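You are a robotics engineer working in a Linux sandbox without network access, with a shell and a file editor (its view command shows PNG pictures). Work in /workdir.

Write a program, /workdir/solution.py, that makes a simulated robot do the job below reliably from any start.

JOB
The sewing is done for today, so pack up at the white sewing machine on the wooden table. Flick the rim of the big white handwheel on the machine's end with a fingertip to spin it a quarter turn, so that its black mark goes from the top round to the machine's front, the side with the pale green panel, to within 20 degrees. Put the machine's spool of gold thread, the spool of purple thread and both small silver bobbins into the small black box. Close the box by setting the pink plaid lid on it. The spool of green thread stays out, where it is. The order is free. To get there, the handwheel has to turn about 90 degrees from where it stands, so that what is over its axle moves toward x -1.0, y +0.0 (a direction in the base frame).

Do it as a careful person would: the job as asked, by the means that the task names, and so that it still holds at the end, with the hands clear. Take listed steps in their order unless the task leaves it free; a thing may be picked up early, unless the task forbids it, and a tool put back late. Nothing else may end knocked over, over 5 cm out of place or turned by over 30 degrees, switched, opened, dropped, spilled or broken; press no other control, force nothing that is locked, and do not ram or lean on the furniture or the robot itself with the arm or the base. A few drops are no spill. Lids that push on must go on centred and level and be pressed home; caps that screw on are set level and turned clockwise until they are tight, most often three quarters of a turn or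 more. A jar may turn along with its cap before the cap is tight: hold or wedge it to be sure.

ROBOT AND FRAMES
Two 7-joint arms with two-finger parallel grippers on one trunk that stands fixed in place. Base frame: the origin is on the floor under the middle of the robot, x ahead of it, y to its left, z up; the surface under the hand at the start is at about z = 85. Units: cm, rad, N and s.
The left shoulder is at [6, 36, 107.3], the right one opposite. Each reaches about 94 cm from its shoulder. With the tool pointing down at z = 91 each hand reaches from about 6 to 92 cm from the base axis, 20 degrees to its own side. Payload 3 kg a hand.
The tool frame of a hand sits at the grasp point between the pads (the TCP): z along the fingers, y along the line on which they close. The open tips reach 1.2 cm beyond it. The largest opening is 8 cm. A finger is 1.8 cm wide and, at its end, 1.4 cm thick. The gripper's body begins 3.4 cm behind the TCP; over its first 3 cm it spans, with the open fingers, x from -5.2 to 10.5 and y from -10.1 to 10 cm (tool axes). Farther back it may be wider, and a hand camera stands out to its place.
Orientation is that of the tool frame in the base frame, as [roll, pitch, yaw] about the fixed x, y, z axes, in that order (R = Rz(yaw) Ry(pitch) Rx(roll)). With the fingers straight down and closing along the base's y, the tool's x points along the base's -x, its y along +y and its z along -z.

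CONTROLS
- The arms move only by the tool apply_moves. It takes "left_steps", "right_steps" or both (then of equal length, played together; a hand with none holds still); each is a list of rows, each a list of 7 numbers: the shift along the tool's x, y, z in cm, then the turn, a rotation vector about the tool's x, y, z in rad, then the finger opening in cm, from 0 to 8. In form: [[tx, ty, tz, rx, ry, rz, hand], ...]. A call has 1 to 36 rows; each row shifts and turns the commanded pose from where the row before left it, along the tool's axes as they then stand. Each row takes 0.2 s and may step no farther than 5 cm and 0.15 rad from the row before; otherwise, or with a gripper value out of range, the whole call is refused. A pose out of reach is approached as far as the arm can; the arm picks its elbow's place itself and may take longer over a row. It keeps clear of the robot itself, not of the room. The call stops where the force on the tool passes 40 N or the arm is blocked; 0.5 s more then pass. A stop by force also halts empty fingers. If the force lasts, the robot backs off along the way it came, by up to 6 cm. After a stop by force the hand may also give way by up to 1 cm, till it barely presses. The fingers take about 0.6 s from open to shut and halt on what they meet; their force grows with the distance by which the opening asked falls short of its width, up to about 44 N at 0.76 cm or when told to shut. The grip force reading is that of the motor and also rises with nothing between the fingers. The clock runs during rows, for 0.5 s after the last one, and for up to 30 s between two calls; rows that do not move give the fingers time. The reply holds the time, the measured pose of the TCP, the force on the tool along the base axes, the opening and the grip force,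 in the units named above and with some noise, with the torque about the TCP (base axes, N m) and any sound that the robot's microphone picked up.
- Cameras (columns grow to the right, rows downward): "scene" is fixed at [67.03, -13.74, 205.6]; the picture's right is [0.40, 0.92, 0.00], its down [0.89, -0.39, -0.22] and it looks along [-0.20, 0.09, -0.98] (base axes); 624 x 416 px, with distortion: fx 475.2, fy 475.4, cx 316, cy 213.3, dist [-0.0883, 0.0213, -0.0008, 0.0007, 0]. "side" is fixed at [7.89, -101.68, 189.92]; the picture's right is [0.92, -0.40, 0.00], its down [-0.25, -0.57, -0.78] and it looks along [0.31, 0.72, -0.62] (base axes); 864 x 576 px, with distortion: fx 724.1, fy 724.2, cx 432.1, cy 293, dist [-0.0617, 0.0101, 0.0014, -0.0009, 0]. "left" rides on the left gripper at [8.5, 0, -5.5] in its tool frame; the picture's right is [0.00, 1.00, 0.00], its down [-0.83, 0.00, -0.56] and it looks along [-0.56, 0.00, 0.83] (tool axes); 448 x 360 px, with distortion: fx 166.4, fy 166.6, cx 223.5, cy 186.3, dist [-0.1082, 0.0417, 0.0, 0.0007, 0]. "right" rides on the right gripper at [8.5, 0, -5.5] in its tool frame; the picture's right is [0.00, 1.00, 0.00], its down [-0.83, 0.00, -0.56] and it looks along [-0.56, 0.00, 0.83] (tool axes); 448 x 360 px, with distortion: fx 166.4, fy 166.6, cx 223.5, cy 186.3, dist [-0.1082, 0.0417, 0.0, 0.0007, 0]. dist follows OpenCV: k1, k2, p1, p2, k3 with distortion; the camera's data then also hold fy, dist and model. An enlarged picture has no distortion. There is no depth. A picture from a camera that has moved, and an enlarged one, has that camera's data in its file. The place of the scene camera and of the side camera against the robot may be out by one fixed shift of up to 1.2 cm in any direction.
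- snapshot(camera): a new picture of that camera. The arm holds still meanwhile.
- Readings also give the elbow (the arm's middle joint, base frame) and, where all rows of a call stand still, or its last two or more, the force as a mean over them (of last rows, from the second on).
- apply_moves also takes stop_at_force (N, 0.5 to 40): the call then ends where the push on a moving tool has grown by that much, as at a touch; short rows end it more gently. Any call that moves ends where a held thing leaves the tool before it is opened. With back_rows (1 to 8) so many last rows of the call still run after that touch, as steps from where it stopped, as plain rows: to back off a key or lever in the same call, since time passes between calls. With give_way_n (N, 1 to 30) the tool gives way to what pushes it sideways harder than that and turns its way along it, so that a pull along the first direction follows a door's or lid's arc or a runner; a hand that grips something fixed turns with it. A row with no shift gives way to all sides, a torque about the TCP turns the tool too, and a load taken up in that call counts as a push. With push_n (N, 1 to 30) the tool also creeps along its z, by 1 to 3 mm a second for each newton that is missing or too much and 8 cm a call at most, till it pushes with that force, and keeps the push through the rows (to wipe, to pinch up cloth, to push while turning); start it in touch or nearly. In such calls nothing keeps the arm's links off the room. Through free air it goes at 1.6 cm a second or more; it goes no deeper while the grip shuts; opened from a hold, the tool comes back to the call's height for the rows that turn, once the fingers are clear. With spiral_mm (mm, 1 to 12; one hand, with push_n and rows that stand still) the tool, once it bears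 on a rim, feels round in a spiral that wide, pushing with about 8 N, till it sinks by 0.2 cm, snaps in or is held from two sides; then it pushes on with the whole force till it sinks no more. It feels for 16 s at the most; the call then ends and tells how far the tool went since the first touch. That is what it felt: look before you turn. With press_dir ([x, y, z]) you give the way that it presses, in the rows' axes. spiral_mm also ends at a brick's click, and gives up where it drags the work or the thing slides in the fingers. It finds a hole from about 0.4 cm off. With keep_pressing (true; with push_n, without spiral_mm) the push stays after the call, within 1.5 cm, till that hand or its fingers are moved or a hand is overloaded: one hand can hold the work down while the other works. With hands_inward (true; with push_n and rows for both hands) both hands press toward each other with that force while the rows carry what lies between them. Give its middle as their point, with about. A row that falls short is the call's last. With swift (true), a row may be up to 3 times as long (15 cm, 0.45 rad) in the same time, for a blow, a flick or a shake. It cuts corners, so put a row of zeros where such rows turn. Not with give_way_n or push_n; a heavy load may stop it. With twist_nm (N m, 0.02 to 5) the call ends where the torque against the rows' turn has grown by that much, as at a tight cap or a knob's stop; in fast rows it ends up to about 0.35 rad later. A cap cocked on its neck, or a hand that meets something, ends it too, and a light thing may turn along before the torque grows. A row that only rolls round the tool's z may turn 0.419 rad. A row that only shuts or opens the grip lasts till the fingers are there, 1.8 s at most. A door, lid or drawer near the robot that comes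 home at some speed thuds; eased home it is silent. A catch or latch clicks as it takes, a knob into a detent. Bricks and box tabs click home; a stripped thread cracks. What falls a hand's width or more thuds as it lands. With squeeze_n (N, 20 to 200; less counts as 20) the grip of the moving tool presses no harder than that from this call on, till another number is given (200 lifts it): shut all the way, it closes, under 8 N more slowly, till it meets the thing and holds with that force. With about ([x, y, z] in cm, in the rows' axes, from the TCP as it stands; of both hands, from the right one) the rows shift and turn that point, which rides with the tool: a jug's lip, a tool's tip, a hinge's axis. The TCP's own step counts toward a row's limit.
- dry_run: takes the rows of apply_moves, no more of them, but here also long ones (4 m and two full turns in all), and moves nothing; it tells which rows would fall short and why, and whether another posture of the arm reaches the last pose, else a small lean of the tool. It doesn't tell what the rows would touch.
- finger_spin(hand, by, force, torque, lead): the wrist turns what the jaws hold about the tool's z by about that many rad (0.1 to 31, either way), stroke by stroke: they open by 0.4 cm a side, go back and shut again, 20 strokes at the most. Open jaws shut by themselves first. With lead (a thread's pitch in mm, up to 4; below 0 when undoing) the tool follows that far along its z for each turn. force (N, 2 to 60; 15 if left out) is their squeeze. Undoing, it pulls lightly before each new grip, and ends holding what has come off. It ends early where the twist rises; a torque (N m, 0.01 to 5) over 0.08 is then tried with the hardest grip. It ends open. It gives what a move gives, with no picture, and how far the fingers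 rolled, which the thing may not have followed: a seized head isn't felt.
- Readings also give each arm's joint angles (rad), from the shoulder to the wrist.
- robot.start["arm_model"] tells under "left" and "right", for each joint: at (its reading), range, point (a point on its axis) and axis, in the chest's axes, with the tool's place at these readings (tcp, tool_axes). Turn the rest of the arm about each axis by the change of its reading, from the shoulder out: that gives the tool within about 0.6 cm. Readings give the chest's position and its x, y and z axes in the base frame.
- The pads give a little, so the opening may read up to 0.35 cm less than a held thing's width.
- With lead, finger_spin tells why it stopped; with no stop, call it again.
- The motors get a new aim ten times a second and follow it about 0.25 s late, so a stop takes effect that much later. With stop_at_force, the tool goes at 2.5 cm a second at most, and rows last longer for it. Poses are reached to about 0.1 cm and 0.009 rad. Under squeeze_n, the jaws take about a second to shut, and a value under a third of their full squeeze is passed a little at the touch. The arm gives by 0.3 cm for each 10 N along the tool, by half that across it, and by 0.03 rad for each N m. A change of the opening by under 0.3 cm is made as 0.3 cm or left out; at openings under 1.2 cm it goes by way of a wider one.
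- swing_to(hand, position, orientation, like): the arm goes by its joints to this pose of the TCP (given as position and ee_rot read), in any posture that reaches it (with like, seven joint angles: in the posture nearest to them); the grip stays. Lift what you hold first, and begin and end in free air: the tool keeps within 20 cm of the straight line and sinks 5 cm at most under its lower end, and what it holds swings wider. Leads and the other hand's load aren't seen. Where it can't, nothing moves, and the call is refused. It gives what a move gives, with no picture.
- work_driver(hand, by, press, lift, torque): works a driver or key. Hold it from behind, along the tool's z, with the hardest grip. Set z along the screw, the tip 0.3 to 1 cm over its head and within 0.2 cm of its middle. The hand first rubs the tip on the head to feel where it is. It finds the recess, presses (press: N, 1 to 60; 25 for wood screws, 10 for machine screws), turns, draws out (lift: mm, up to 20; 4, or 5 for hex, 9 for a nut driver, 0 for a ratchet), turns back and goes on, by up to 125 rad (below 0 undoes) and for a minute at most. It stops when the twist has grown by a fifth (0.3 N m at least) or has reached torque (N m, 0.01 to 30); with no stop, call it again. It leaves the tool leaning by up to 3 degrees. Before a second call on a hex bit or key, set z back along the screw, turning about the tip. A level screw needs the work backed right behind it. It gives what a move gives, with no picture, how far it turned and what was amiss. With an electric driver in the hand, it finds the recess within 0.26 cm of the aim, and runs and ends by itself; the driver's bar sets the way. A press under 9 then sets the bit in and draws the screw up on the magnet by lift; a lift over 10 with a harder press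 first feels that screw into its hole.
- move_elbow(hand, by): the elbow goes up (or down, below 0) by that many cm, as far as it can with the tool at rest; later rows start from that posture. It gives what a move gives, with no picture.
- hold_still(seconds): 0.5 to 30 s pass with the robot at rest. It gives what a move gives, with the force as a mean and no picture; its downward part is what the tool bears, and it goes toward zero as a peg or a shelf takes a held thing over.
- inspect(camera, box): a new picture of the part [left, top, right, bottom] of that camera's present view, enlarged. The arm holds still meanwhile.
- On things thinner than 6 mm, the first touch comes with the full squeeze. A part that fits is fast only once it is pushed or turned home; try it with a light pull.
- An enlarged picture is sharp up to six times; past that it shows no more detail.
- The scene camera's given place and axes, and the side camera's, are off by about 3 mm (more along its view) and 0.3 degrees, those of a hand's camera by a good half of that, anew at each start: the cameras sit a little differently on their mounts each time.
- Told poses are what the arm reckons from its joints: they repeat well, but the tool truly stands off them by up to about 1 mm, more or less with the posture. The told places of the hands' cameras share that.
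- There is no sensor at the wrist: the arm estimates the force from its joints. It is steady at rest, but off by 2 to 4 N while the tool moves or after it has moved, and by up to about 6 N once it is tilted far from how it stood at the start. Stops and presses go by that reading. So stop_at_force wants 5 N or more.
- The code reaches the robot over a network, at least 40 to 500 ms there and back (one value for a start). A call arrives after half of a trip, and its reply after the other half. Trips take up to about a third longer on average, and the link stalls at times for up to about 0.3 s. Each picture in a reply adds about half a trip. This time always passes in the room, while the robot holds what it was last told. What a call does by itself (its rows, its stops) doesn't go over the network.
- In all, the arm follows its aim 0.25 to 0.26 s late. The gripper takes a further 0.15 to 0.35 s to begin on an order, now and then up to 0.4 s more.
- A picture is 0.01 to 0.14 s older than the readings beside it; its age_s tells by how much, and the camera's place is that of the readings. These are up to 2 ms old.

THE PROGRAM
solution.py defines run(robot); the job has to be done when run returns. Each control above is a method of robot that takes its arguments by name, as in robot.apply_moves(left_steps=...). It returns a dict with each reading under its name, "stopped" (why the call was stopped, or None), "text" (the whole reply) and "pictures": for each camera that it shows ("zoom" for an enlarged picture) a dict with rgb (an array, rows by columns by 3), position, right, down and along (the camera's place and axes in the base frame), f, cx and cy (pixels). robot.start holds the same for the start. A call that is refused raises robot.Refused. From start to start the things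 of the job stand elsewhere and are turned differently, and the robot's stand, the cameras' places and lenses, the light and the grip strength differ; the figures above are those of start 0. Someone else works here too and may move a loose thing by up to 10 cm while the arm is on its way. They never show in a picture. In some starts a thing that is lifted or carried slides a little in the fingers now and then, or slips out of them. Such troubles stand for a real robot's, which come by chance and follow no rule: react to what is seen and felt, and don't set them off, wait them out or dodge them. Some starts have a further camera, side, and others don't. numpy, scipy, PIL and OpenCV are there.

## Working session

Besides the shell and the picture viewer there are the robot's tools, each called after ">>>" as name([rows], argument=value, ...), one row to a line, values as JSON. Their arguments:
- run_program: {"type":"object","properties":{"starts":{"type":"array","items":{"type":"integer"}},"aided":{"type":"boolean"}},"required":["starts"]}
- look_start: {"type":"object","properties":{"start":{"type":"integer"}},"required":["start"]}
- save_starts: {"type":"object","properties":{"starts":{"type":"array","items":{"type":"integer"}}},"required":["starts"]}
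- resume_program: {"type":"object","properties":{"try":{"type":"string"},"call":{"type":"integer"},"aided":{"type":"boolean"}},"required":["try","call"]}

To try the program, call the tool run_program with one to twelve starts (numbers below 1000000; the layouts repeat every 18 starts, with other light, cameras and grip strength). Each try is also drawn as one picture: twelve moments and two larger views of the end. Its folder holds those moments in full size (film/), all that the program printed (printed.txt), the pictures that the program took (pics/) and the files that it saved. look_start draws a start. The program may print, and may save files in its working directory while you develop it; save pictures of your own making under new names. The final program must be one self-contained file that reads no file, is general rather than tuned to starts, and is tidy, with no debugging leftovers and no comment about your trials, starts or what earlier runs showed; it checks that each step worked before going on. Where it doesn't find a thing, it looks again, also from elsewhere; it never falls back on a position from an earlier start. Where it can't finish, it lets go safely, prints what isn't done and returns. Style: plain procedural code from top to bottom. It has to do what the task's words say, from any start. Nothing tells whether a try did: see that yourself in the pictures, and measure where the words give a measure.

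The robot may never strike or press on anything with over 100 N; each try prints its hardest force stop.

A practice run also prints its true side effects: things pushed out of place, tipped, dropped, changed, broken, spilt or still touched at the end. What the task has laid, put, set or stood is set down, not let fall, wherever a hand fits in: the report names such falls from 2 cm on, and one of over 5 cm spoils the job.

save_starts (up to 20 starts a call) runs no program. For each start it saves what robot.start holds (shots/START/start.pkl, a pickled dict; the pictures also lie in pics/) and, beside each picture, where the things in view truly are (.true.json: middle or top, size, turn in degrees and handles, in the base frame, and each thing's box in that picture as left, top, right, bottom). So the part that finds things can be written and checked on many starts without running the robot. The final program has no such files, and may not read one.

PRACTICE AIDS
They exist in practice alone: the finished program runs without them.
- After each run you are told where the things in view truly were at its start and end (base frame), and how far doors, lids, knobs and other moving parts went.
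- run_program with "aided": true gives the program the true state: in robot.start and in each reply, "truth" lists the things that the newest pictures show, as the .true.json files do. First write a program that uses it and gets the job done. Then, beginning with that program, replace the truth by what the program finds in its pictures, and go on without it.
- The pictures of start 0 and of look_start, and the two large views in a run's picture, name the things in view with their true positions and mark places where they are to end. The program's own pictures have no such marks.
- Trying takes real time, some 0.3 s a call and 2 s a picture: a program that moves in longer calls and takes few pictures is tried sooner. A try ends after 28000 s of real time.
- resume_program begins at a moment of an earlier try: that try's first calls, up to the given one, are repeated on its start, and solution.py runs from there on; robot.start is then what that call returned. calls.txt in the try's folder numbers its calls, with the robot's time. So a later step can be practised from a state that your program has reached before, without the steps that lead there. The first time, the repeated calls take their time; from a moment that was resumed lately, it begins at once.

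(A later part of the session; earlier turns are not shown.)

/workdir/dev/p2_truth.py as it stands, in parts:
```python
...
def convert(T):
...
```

View /workdir/runs/034_start209/film.png

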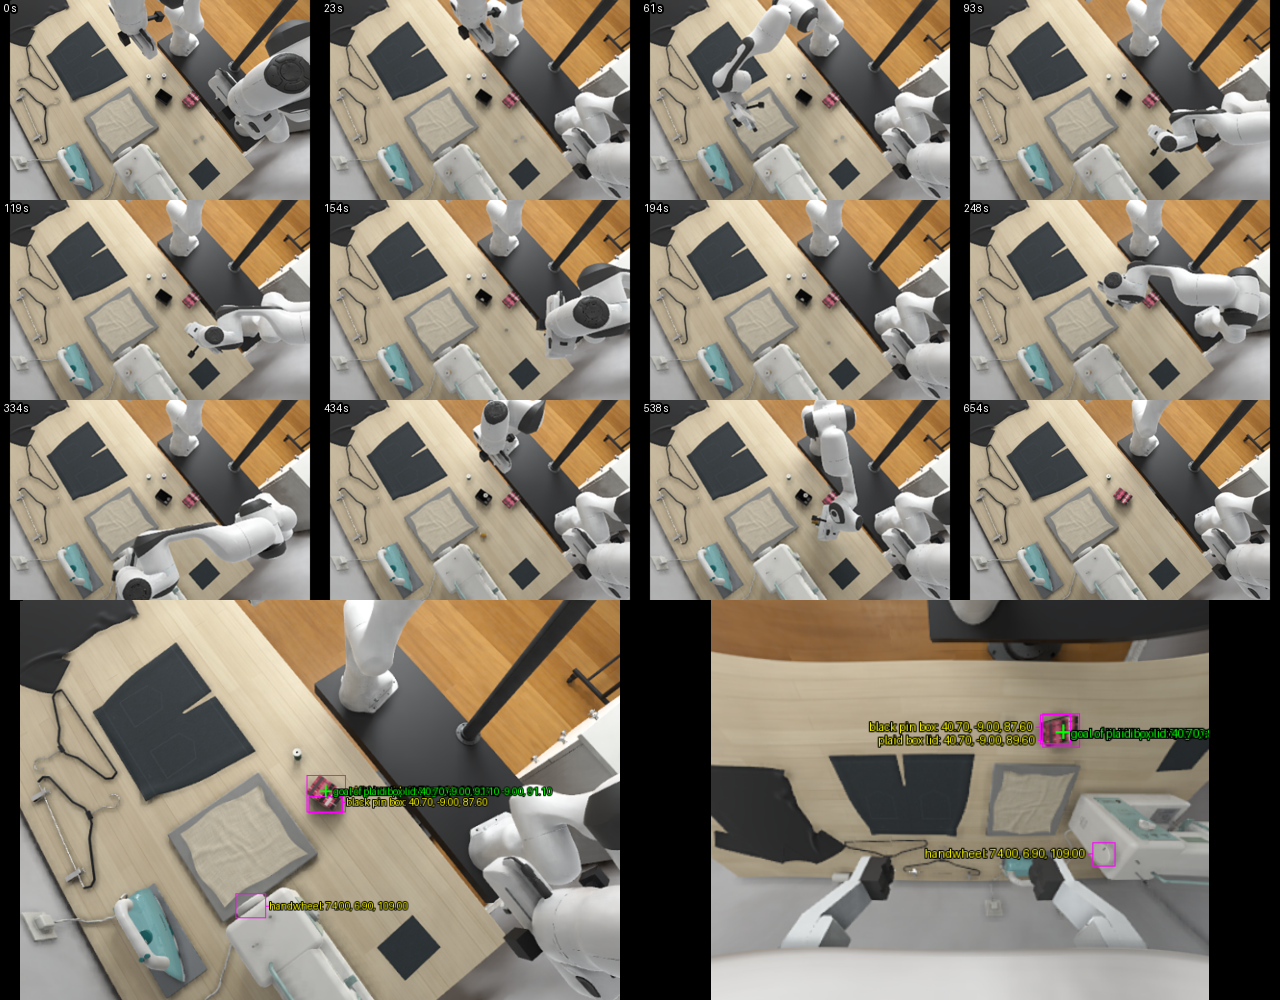

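```bash
cd /workdir; wc -l src/*.py; cat src/5_job.py
```

```text
  412 src/1_motion.py
  136 src/2_pictures.py
  186 src/3_recognise.py
  217 src/4_looking.py
  549 src/5_job.py
   74 src/9_dev.py
 1574 total


# ---------------------------------------------------------------- the handwheel

def wheel_pose(ahead, up, back=0.0):
    """The right hand, level and open, with its lower fingertip so far past the wheel's front and over its axle."""
    return make_pose(job["wheel"] + [ahead - 4.45, -WHEEL_HALF_WIDTH - back, 4.68 + up], 0, [0, np.pi / 2])


def flick(half, depth):
    """Brush one fingertip down the front of the rim, from half over the axle to half under it."""
    bulge = max(abs(half) - 0.7, 0) ** 2 / 12.5
    ends, middle, clear = depth + 1.2 * bulge, depth - 0.22 * bulge, depth + bulge - 0.8
    if move("right", wheel_pose(clear, half, 4), wheel_pose(clear, half)):
        move("right", wheel_pose(ends, half), wheel_pose(middle, 0), wheel_pose(ends, -half),
             wheel_pose(clear, -half), step=4.9)
    up = job["aim"]["right"][2] - wheel_pose(0, 0)[2]
    move("right", wheel_pose(clear - 0.3, up), wheel_pose(clear - 0.3, up, 5))


def spin_wheel():
    """Flick the wheel till its mark stands at the front. True if it does."""
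    job["opening"]["right"], depth, before, missed = 8.0, 0.06, None, 0
    for _ in range(10):
        angle = see_wheel() if travel("right", wheel_pose(2.5 - missed % 3, 0, 11 + missed % 3)) else None
        if angle is None:
            missed += 1
            continue
        missing = wrap(np.pi / 2 - angle)
        if abs(missing) < np.radians(11):
            return True
        if before is not None and (abs(missing) < 0.4 or abs(wrap(angle - before)) < 0.25 * min(abs(missing), 1)):
            depth = min(depth + 0.12, 0.5)
        flick(4.5 * np.sign(missing) if abs(missing) > 1.15 else WHEEL_RADIUS * missing / 2, depth)
        before = angle
    return False


# ---------------------------------------------------------------- taking and setting down

def slant_of(thing, pose):
    """How far the fingertips in this pose lean away from the camera against the thing's own axis."""
    across, _, along = frame_of(thing)[:, 2] @ tool_axes(pose)
    return wrap(np.arctan2(across, along), np.pi)


def grip_pose(thing, yaw, lean):
    """The pose in which the fingers hold a thing; the tips lean away from the camera by lean."""
    kind, axis = thing["kind"], frame_of(thing)[:, 2]
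    if kind == "lid":
        return make_pose(thing["at"] + axis * HANG[kind], yaw, thing["lean"] + lean * heading(yaw))
    pose = make_pose(middle_of(thing), yaw, lean * heading(yaw))
    lowest = pose[2] - half_height(kind, frame_of(thing))
    if kind == "spool":
        upper_end = -np.sign(axis @ tool_axes(pose)[:, 2]) * axis
        pose = shifted(pose, upper_end * (HANG[kind] - SIZE[kind][2] / 2 - 0.9 * abs(slant_of(thing, pose))))
    lift = lowest + 0.2 + TIP * np.cos(lean) + FINGER_HALF_WIDTH[0] * abs(np.sin(lean)) - pose[2]
    return shifted(pose, max(lift, 0) * np.r_[-pose[4:], 1])


def failed_yaws(thing):
    """The yaws with which a hand has tried in vain to take something at this thing's place."""
    return [yaw for place, yaw in job["failures"] if np.linalg.norm((place - middle_of(thing))[:2]) < 2]


def grip_yaws(hand, thing):
    """The yaws in which the fingers close across a thing."""
    if thing["kind"] == "lid":
        return yaws_for(hand, thing["yaw"], np.pi)
    if is_tipped(thing):
        return yaws_for(hand, np.arctan2(*thing["lean"][::-1]), np.pi)
    return yaws_for(hand, 0, np.pi / 12)


def grip_ways(hand, thing, most_slant, offset=0.0):
    """Runs of three poses to look at a thing from, to stand ready and to grip it, the squarest grips first."""
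    def cost(grip):
        failed = sum(abs(wrap(grip[3] - yaw, np.pi)) < 0.6 for yaw in failed_yaws(thing))
        return round(abs(slant_of(thing, grip)), 2) + failed

    for grip in sorted((grip_pose(thing, yaw, lean) for lean in LEANS for yaw in grip_yaws(hand, thing)), key=cost):
        if abs(slant_of(thing, grip)) <= most_slant:
            grip = shifted(grip, np.r_[offset * heading(grip[3]), 0])
            back = UP if on_machine(thing) else -tool_axes(grip)[:, 2]
            far = max((HOVER - grip[2]) / back[2], 9)
            yield [shifted(grip, back * far), shifted(grip, back * 4), grip]


def way_to_grip(hand, thing, most_slant=np.pi):
    """The best run of poses to grip a thing, by its middle unless there is no room for that, or None."""
    wanted = 0.4 if is_tipped(thing) else 1.2
    ways = (choose_way(hand, grip_ways(hand, thing, most_slant, offset), OPENING[thing["kind"]], thing, wanted)
            for offset in (0, 0.55, -0.55))
    return next(filter(None, ways), None)


def holds(hand, kind):
    if kind == "lid":
        return grip_width(hand) > 6 and in_hand(hand, kind) is not None
    return abs(grip_width(hand) - SIZE[kind][0] + 0.1) < 0.35


def let_go(hand, kind):
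    set_fingers(hand, OPENING[kind])
    job["held"] = None


def approach(hand, thing, most_slant):
    """Bring the open fingers right over a thing, looking at it on the way. Returns the way to it, or None."""
    job["opening"][hand], stage = OPENING[thing["kind"]], 0
    for _ in range(8):
        way = way_to_grip(hand, thing, most_slant)
        if way is None or thing["thread"] == "green":
            break
        miss = way[max(stage - 1, 0)] - job["aim"][hand]
        if stage and (np.linalg.norm(miss[:3]) > 1.2 or np.linalg.norm(miss[3:]) > 0.3):
            stage = 0
            rise(hand, way[0][2])
        if stage == 2:
            return way if thing["thread"] or thing["kind"] != "spool" else None
        if not (move(hand, way[1]) if stage else travel(hand, way[0])) or not look_again(hand, thing):
            break
        stage += 1
    rise(hand, max(HOVER, thing["at"][2] + 12))
    return None


def close_fingers(hand, kind):
    """Close the fingers on a thing. The soft lid is only just touched, since it has to keep its width."""
    if kind != "lid":
        set_fingers(hand, 0.0)
        return holds(hand, kind)
    for opening in (6.7, 6.72, 6.75, 6.78):
        set_fingers(hand, 7.1)
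        set_fingers(hand, opening)
        job["reply"] = job["robot"].hold_still(seconds=1.0)
        if grip_width(hand) > 6.65:
            return True
        print("   lid width", grip_width(hand))  #DEV
        let_go(hand, kind)
    return False


def take(hand, thing, most_slant):
    """Grip a thing and lift it. True if the hand then holds it."""
    kind, way = thing["kind"], approach(hand, thing, most_slant)
    if way is None:
        return False
    if move(hand, way[1]):
        feel_toward(hand, way[2])
    grip = job["aim"][hand]
    forget(thing)
    if np.linalg.norm(grip[:3] - way[2][:3]) < 0.6 and close_fingers(hand, kind):
        trace("gripped yaw %.1f slant %.2f" % (way[2][3], slant_of(thing, way[2])), hand, kind)  #DEV
        job["held"] = dict(thing, hand=hand, slant=slant_of(thing, way[2]),
                           grip=(grip[:3] - middle_of(thing)) @ tool_axes(grip))
        move(hand, way[1], step=2.0)
        move(hand, way[0])
        trace("lifted", hand, kind)  #DEV
        if holds(hand, kind):
            inject(hand, kind, "lifted")  #DEV
            return True
    trace("take failed", hand, kind)  #DEV
    let_go(hand, kind)
    move(hand, way[0])
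    return False


def ways_to_set_aside(hand):
    """Runs of three poses that stand the held thing on a free spot which both hands reach, as upright as can be."""
    held, pose = job["held"], job["aim"][hand]
    half = SIZE[held["kind"]][0] / 2
    ahead = job["wheel"][0] + np.arange(TABLE_EDGE + 6 + half, BOARD[0][0] - half, 2)
    spots = grid(ahead, np.arange(-24, 25, 3), [TABLE])
    spots = sorted(spots[distance_to_things(spots + UP) > half + 4.5], key=lambda spot: (
        np.linalg.norm(spot[:2] - pose[:2]) + 40 * max(0.7, *[strain(either, spot) for either in HANDS])))
    for lean in dict.fromkeys(np.clip(held["slant"], -0.7, [0.6, 0.5, 0.4, 0.3, 0])):
        height = half_height(held["kind"], turn([0, held["slant"] - lean, 0]))
        for spot in spots:
            end = make_pose(spot + UP * height, pose[3], lean * heading(pose[3]))
            end = shifted(end, tool_axes(end) @ held["grip"])
            yield [shifted(end, UP * 9), shifted(end, UP * 2.5), end]


def set_aside(hand):
    """Stand whatever the hand holds on the table and open the fingers."""
    held, kind = job["held"], job["held"]["kind"]
    for _ in range(3):
        rise(hand)
        if not holds(hand, kind):
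            break
        way = choose_way(hand, ways_to_set_aside(hand), OPENING[kind])
        if way and travel(hand, way[0]) and holds(hand, kind) and move(hand, way[1]):
            feel_toward(hand, way[2])
            trace("set aside", hand, kind)  #DEV
            middle = way[2][:3] - tool_axes(way[2]) @ held["grip"]
            standing = make_thing(kind, np.r_[middle[:2], TABLE], turn(UP * way[2][3]))
            job["things"].append(dict(standing, thread=held["thread"]))
            break
    else:
        if holds(hand, kind):
            feel_toward(hand, at_height(job["aim"][hand], TABLE + HANG[kind]))
    let_go(hand, kind)
    rise(hand)


def ways_to_push(hand, thing):
    """Runs of poses in which the shut fingers push a thing to where they can get round it, the shortest first."""
    kind, middle, frame = thing["kind"], middle_of(thing), frame_of(thing)
    corners = (grid(*[[-0.5, 0, 0.5]] * 3) * SIZE[kind]) @ frame.T
    height = half_height(kind, frame)

    def room(shifts):
        points = np.vstack([middle + corners + shift for shift in shifts])
        return min(distance_to_things(points, thing).min(), distance_to_machine(points, MACHINE_PARTS + [BOARD]).min(),
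                   points[:, 0].min() - job["wheel"][0] - TABLE_EDGE, 0.6)

    for length, angle in grid([3, 5, 7, 9, 11], grip_yaws(hand, thing)[0] + np.arange(8) * np.pi / 4):
        along = np.r_[heading(angle), 0]
        moved = dict(thing, at=thing["at"] + along * length)
        if (room(np.outer(np.arange(1, length + 1), along)) > room([0]) - 0.3
                and choose_way(hand, grip_ways(hand, moved, 0.9), OPENING[kind] + 1.5, thing, 0.2)):
            for aside, tips, yaw in grid([0, 0.7, -0.7], [min(height - 0.1, 1.15), min(2 * height - 0.4, 1.9)],
                                         yaws_for(hand, angle, np.pi / 2)):
                behind = middle - along * ((corners @ along).max() + 1.3) + np.cross(UP, along) * aside
                start = make_pose(behind - 0.8 * along + UP * (tips - height + TIP), yaw)
                yield [at_height(start, HOVER), shifted(start, 4.5 * UP), start,
                       *[shifted(start, along * (0.8 + part)) for part in (length / 2, length)]]


def push_clear(hand, thing):
    """Push a thing away from whatever keeps the fingers from it. True if the hand has a way to try that."""
    way = choose_way(hand, ways_to_push(hand, thing), 0.0, thing, 0.3)
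    job["opening"][hand] = 0.0
    if way is None or not travel(hand, way[0]):
        return False
    if move(hand, way[1]) and feel_toward(hand, way[2]):
        feel_toward(hand, way[-1])
        trace("pushed", hand, thing["kind"])  #DEV
        along = (way[-1] - way[2])[:3] / np.linalg.norm((way[-1] - way[2])[:3])
        thing["at"] = thing["at"] + along * max((job["aim"][hand] - way[2])[:3] @ along - 0.8, 0)
        move(hand, shifted(job["aim"][hand], -0.5 * along))
    job["failures"] = []
    rise(hand)
    return True


def to_fetch(kind):
    """The known things of a kind that belong in or on the box, the surest and nearest first."""
    things = [thing for thing in things_of(kind) if thing["thread"] != "green"] if things_of("box") else []
    return sorted(things, key=lambda thing: (len(failed_yaws(thing)) // 3, not thing["thread"], thing["at"][0]))


def locate(kind):
    """A thing of this kind to fetch, searched for if none is known, or None."""
    if not to_fetch(kind):
        search()
    if not to_fetch(kind) and kind == "spool":
        for hand in HANDS:
            park(hand)
        job["things"] += filter(None, [find_gold_on_pin()])
    return next(iter(to_fetch(kind)), None)


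def direct_hands(thing):
    """The hands that can take a thing squarely and bring it to the box, the handiest first."""
    box = things_of("box")[0]
    limit = max(1, min(strain(hand, box["at"]) for hand in HANDS))
    return [hand for hand in hands_for(thing["at"], box["at"])
            if strain(hand, thing["at"]) <= 1 and strain(hand, box["at"]) <= limit
            and box_view(hand, box, thing["kind"]) and way_to_grip(hand, thing, SQUARE)]


def fetch(kind):
    """Get a thing of this kind into an upright hand that also reaches the box. Returns the hand, or None."""
    unseen = 0
    for _ in range(12):
        thing = locate(kind)
        if thing is None:
            unseen += 1
            if unseen == len(SURVEY_POSES):
                break
            continue
        failures, direct = len(failed_yaws(thing)), direct_hands(thing)
        hands = direct or [hand for hand in hands_for(thing["at"]) if way_to_grip(hand, thing)]
        if (failures > 2 or not hands) and not on_machine(thing):
            if any(push_clear(hand, thing) for hand in hands_for(thing["at"])):
                continue
        if not hands:
            print("   no way to reach", kind, thing["at"])  #DEV
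            forget(thing)
            continue
        hand = hands[failures // 2 % len(hands)]
        if not take(hand, thing, SQUARE if direct else np.pi):
            job["failures"].append((middle_of(thing), job["aim"][hand][3]))
        elif direct:
            return hand
        else:
            set_aside(hand)
    return None


# ---------------------------------------------------------------- filling the box

def box_view(hand, box, kind):
    """Poses from where the hand looks into the box down into it, turned for putting this kind there, or None."""
    ways = []
    for yaw in yaws_for(hand, box["yaw"] + (0 if kind in ("lid", "fingers") else np.pi / 2), np.pi):
        low = make_pose(box["at"] + UP * 2.0, yaw)
        ways.append([shifted(at_height(low, 103), np.r_[heading(yaw) * 7, 0]), at_height(low, 95), low])
    return choose_way(hand, ways, 2.0, box)


def look_into_box(hand, kind):
    """Go to the box and see where it stands and what is in it. Returns the box, or None."""
    for _ in range(6):
        if not things_of("box"):
            search([hand])
            continue
        box = things_of("box")[0]
        view = box_view(hand, box, kind)
        if view is None or not travel(hand, view[0]):
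            return None
        place, yaw = box["at"], box["yaw"]
        if look_again(hand, box) and np.linalg.norm(box["at"] - place) < 1 and abs(box["yaw"] - yaw) < 0.2:
            return box
    return None


def contents_along(side):
    """The box's contents as rows of place along and across it (turned round if side is -1), radius and top."""
    rows = [[*side * item["at"][:2], SIZE[item["kind"]][0] / 2, BOX_FLOOR + SIZE[item["kind"]][2]]
            for item in job["contents"]]
    return np.reshape(rows, (-1, 4))


def bobbin_side():
    """1 if the bobbins stand toward the box's forward end, else -1."""
    return 1 if sum(item["at"][0] for item in job["contents"] if item["kind"] == "bobbin") >= 0 else -1


def spot_margins(spots, kind, contents):
    """How much room a thing and the fingers round it have at spots of place, twist and height in the box."""
    radius, place = SIZE[kind][0] / 2, spots[:, :2]
    margin = (BOX_INSIDE - radius - np.abs(place)).min(axis=1)
    tips = spots[:, 3] - TIP
    along, across = heading(spots[:, 2]).T, heading(spots[:, 2] + np.pi / 2).T
    inner = radius + 0.15
    for level, item in [(RIM, None)] + [(item[3], item) for item in contents]:
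        thick = np.interp(level - tips, FINGER_FROM_TIP, FINGER_THICKNESS)
        half = np.interp(level - tips, FINGER_FROM_TIP, FINGER_HALF_WIDTH)
        if item is None:
            reach = np.abs(place) + np.abs(along) * (inner + thick)[:, None] + np.abs(across) * half[:, None]
            room = (BOX_INSIDE - reach).min(axis=1)
        else:
            apart = item[:2] - place
            margin = np.minimum(margin, np.linalg.norm(apart, axis=1) - item[2] - radius)
            room = np.hypot(np.maximum(np.abs((apart * along).sum(axis=1)) - inner - thick, 0),
                            np.maximum(np.abs((apart * across).sum(axis=1)) - half, 0)) - item[2]
        margin = np.where(tips > level + 0.15, margin, np.minimum(margin, room))
    return margin


def plan_spot(kind, contents):
    """Where to lower a thing into the box, and where to slide it to there; the bobbins' end lies ahead."""
    lowest = max(BOX_FLOOR + 0.1 + HANG[kind], RIM + 0.25 - 3.4)
    spots = grid(np.arange(-2.8, 2.81, 0.1), np.arange(-1.6, 1.61, 0.1), [-0.15, 0, 0.15],
                 lowest + np.array([0, 0.8, 1.5]))
    margin = spot_margins(spots, kind, contents)
    cost = 0.12 * (spots[:, 3] - lowest) + 0.2 * np.abs(spots[:, 2])
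    if kind == "bobbin":
        cost += 0.1 * np.abs(np.abs(spots[:, 1]) - 1.2) + 0.03 * np.abs(spots[:, 0] - 0.1)
    elif (contents[:, 2] > 1.2).sum() == 0:
        tucked = np.argmax(np.where(spots[:, 3] == lowest, np.minimum(margin, 0.05) * 10, -99)
                           + 0.5 * spots[:, 0] + np.abs(spots[:, 1]) - 5 * np.abs(spots[:, 2]))
        best = np.argmax(np.minimum(margin, 0.5) - 5 * cost - 0.1 * np.linalg.norm(spots - spots[tucked], axis=1))
        return spots[best], spots[tucked]
    best = np.argmax(np.minimum(margin, 0.35) - cost)
    if margin[best] < 0.2: print("   spot", kind, spots[best].round(2), "margin", margin[best].round(2))  #DEV
    return spots[best], spots[best]


def stow(hand, kind):
    """Set the held thing down in the box. True if the box then holds one such thing more."""
    box = look_into_box(hand, kind)
    held = in_hand(hand, kind) if box and holds(hand, kind) else None
    if held is None or abs(held["at"][0]) > 0.6 or abs(held["axes"][0, 2]) > 0.15:
        return False
    count, side = packed(kind), bobbin_side()
    hand_yaw = job["aim"][hand][3] + wrap(box["yaw"] + np.pi / 2 - job["aim"][hand][3], np.pi)
    slid = np.r_[heading(hand_yaw) * held["at"][0], max(held["at"][2] - HANG[kind] - 0.1, 0)]
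    lowered, tucked = [make_pose(box["at"] + turn(UP * box["yaw"]) @ [*side * spot[:2], spot[3] - TABLE] + slid,
                                 hand_yaw + spot[2]) for spot in plan_spot(kind, contents_along(side))]
    above = shifted(lowered, UP * (RIM + 1.5 - BOX_FLOOR))
    if not (move(hand, at_height(above, HOVER), above) and holds(hand, kind) and box_in_place(hand, box)):
        return False
    if not feel_toward(hand, lowered) and job["aim"][hand][2] > lowered[2] + 0.9:
        trace("blocked", hand, kind)  #DEV
        return False
    trace("down", hand, kind)  #DEV
    if not box_in_place(hand, box):
        return False
    move(hand, at_height(tucked, job["aim"][hand][2]), step=0.5)
    set_fingers(hand, SIZE[kind][0] + 0.3)
    rise(hand, 96)
    let_go(hand, kind)
    return look_into_box(hand, kind) is not None and packed(kind) > count


def push_bobbins_to_end():
    """Make room for the spools: the shut fingers push the bobbins to one end of the box."""
    for _ in range(3):
        if not things_of("box") or packed("spool") or not packed("bobbin"):
            return
        hand = hands_for(things_of("box")[0]["at"])[0]
        job["opening"][hand] = 0.0
        box = look_into_box(hand, "fingers")
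        last = min(contents_along(bobbin_side())[:, 0], default=3)
        if box is None or not -0.8 < last < 2.6:
            return
        hand_yaw = job["aim"][hand][3] + wrap(box["yaw"] - job["aim"][hand][3], np.pi)
        start, end, back = [make_pose(box["at"] + np.r_[heading(box["yaw"]) * bobbin_side() * along, 2.05], hand_yaw)
                            for along in (max(last - 2.4, -2.85), 1.08, 0.7)]
        if (move(hand, at_height(start, HOVER), at_height(start, RIM + 2)) and box_in_place(hand, box)
                and feel_toward(hand, start)):
            feel_toward(hand, end)
            move(hand, back)
        rise(hand, 96)


def pack(kind):
    """Put the two bobbins or the two spools into the box. True if they are in it."""
    for _ in range(7):
        if packed(kind) >= 2:
            break
        if kind == "spool":
            push_bobbins_to_end()
        hand = fetch(kind)
        if hand is None:
            if things_of("box"):
                look_into_box(hands_for(things_of("box")[0]["at"])[0], kind)
            break
        if not any(rise(hand) and holds(hand, kind) and stow(hand, kind) for _ in range(2)):
            set_aside(hand)
            look_into_box(hand, kind)
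    return packed(kind) >= 2


# ---------------------------------------------------------------- closing the box

def is_left_out(kind):
    """True if a bobbin or a spool that belongs in the box is clearly seen outside it."""
    search()
    return any(thing["score"] or thing["thread"] for thing in to_fetch(kind))


def lid_pose(box, yaw, held, offset, height, tilt):
    """The hand's pose that puts the lid's lower edge at this height, offset and tilted toward one corner."""
    frame = turn(UP * yaw)
    axes = lean_axes((frame @ [-0.07 * tilt, -0.10 * tilt, 0])[:2]) @ frame @ held["axes"].T
    return pose_of(box["at"] + frame @ [offset, offset, height - TABLE] - axes @ held["at"], axes, yaw)


def set_lid(hand):
    """Hook the held lid over one corner of the box, then level it, lower it and let go. True if it was let go."""
    box = look_into_box(hand, "lid")
    held = in_hand(hand, "lid") if box and grip_width(hand) > 6 else None
    if held is None:
        return False
    yaw = job["aim"][hand][3] + wrap(box["yaw"] - job["aim"][hand][3], np.pi)
    above = lid_pose(box, yaw, held, 0.4, RIM + 1.8, 1)
    held = in_hand(hand, "lid") if move(hand, at_height(above, HOVER), above) and box_in_place(hand, box) else None
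    if held is None:
        return False
    trace("over", hand, "lid")  #DEV
    for offset, height, tilt in ((0.4, RIM, 1), (-0.3, RIM, 1), (-0.35, RIM - 0.2, 0.15), (-0.35, RIM - 0.6, 0)):
        move(hand, lid_pose(box, yaw, held, offset, height, tilt), step=0.25)
    trace("level", hand, "lid")  #DEV
    goal = lid_pose(box, yaw, held, -0.3, SEATED_LID, 0)
    for _ in range(3):
        touched = not feel_toward(hand, goal)
        trace("seat", hand, "lid")  #DEV
        held, pose = in_hand(hand, "lid"), measured(hand)
        gap = 0 if held is None else (pose[:3] + tool_axes(pose) @ held["at"])[2] - SEATED_LID
        if touched or gap < 0.3:
            break
        goal = shifted(goal, -UP * gap)
    if gap > 0.5 or not box_in_place(hand, box, 0.8):
        return False
    let_go(hand, "lid")
    rise(hand)
    return True


def close_box():
    """Put the lid on the box. True if it is seen to sit there."""
    for _ in range(4):
        hand = fetch("lid")
        if hand is None:
            return False
        if not any(rise(hand) and set_lid(hand) for _ in range(2)):
            set_aside(hand)
        elif lid_is_on(hand, things_of("box")[0]):
            return True
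    return False


# ---------------------------------------------------------------- the job

def do_job(done):
    """Do the steps one after another and note in done which of them were seen to work."""
    for hand in HANDS:
        set_fingers(hand, 8.0)
        if not calibrate(hand):
            move(hand, shifted(job["aim"][hand], [-5, 0, 0]) + [0, 0, 0, 0, 0.3, 0])
            calibrate(hand)
    gold = find_gold_on_pin()
    if gold is None:
        return
    job["things"], job["wheel"] = [gold], gold["at"] - SPOOL_PIN
    search()
    done["wheel"] = spin_wheel()
    for kind in ("bobbin", "spool") * 2:
        done[kind] = done[kind] or pack(kind)
    if not any(is_left_out(kind) for kind in ("bobbin", "spool") if not done[kind]):
        done["lid"] = close_box()


def run(robot):
    start = robot.start
    job.update({"robot": robot, "reply": start, "settled": True, "arm_model": start["arm_model"],
                "chest": np.array(start["chest position"]),
                "first posture": {hand: list(start[hand + "_joint angles"]) for hand in HANDS},
                "aim": {hand: np.zeros(6) for hand in HANDS}, "opening": {hand: 8.0 for hand in HANDS},
                "wheel": None, "held": None, "things": [], "contents": [], "failures": [], "searches": 0})
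    job["aim"] = {hand: measured(hand) for hand in HANDS}
    job["lens"] = {hand: lens_of(hand) for hand in HANDS}
    done = dict.fromkeys(STEPS, False)
    try:
        do_job(done)
    except robot.Refused as refusal:
        print("The robot refused a call:", refusal)
    if job["held"]:
        set_aside(job["held"]["hand"])
    if job["wheel"] is not None:
        for hand in HANDS:
            park(hand)
    missing = [text for step, text in STEPS.items() if not done[step]]
    print("Not done: " + "; ".join(missing) + "." if missing else "All done.")
```

```bash
cd /workdir; ls runs/034_start209/film; ls runs/034_start209/pics | wc -l; ls runs/034_start209/pics | head -12; awk '{print $4}' runs/034_start209/calls.txt | sort | uniq -c; awk 'NF>4' runs/034_start209/calls.txt | head
```

```text
00_0s.png
01_23s.png
02_61s.png
03_93s.png
04_119s.png
05_154s.png
06_194s.png
07_248s.png
08_334s.png
09_434s.png
10_538s.png
11_654s.png
196
000_left.json
000_left.png
000_right.json
000_right.png
000_scene.json
000_scene.png
000_side.json
000_side.png
002_zoom.json
002_zoom.png
004_zoom.json
004_zoom.png
    212 apply_moves
     63 hold_still
     94 inspect
      1 move_elbow
```

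```bash
cd /workdir; cat runs/034_start209/pics/008_zoom.json 2>/dev/null | head -c 700; echo; cat > dev/sheet034.py <<'EOF'
import sys, glob, json, os
from PIL import Image, ImageDraw
for s in sys.argv[1:]:
    d = f"runs/034_start{s}"
    times = {int(l.split()[0]): l.split()[1] for l in open(d + "/calls.txt")}
    files = [f for f in sorted(glob.glob(d + "/pics/*.png")) if not os.path.basename(f).startswith("000")]
    w, h, cols = 160, 128, 12
    rows = (len(files) + cols - 1) // cols
    sheet = Image.new("RGB", (w * cols, h * rows))
    for i, f in enumerate(files):
        im = Image.open(f).convert("RGB"); im.thumbnail((w, h))
        n = int(os.path.basename(f)[:3])
        ImageDraw.Draw(im).text((2, 2), f"{n} {times.get(n,'')}", fill=(255, 0, 0))
        sheet.paste(im, (i % cols * w, i // cols * h))
    sheet.save(f"v/sheet034_{s}.png")
    print(s, len(files), sheet.size)
EOF
python dev/sheet034.py 200 201 202 203 204 205 206 207 208 209
```

```text
200 75 (1920, 896)
201 62 (1920, 768)
202 82 (1920, 896)
203 62 (1920, 768)
204 66 (1920, 768)
205 60 (1920, 640)
206 62 (1920, 768)
207 58 (1920, 640)
208 65 (1920, 768)
209 94 (1920, 1024)
```

View /workdir/v/sheet034_209.png

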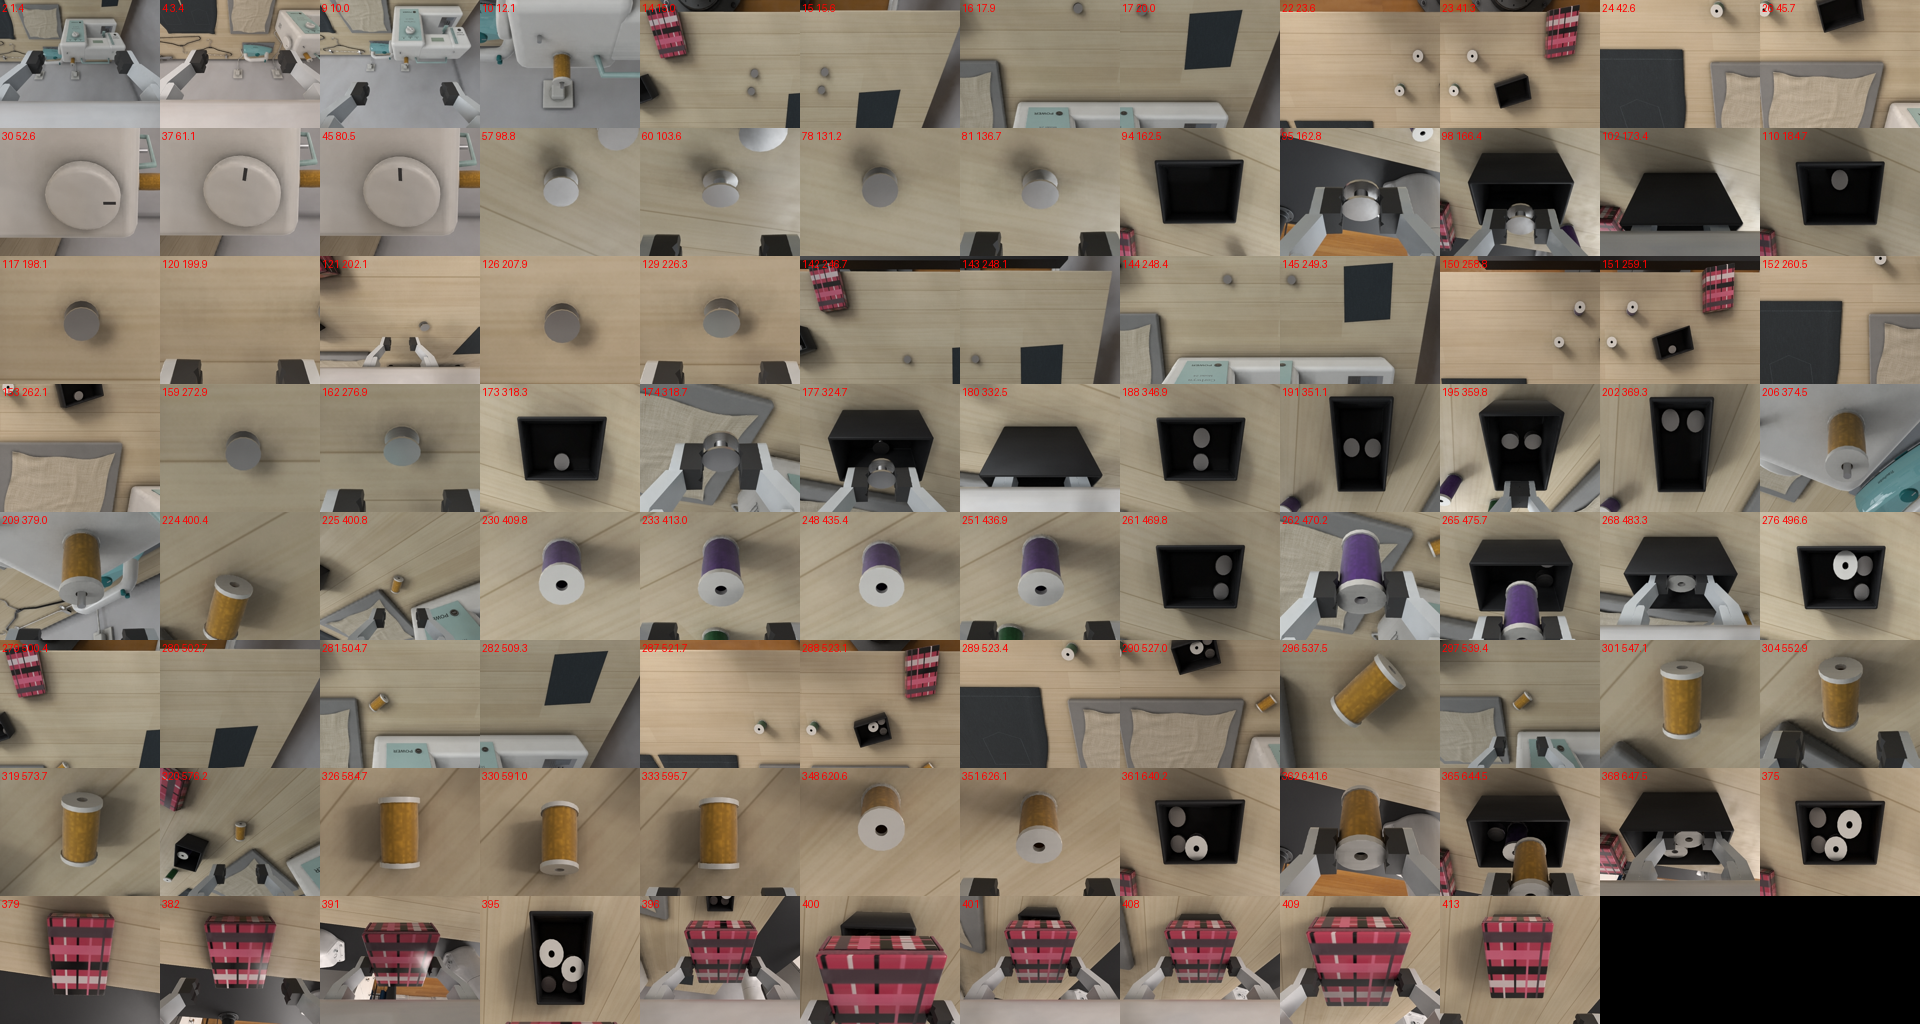

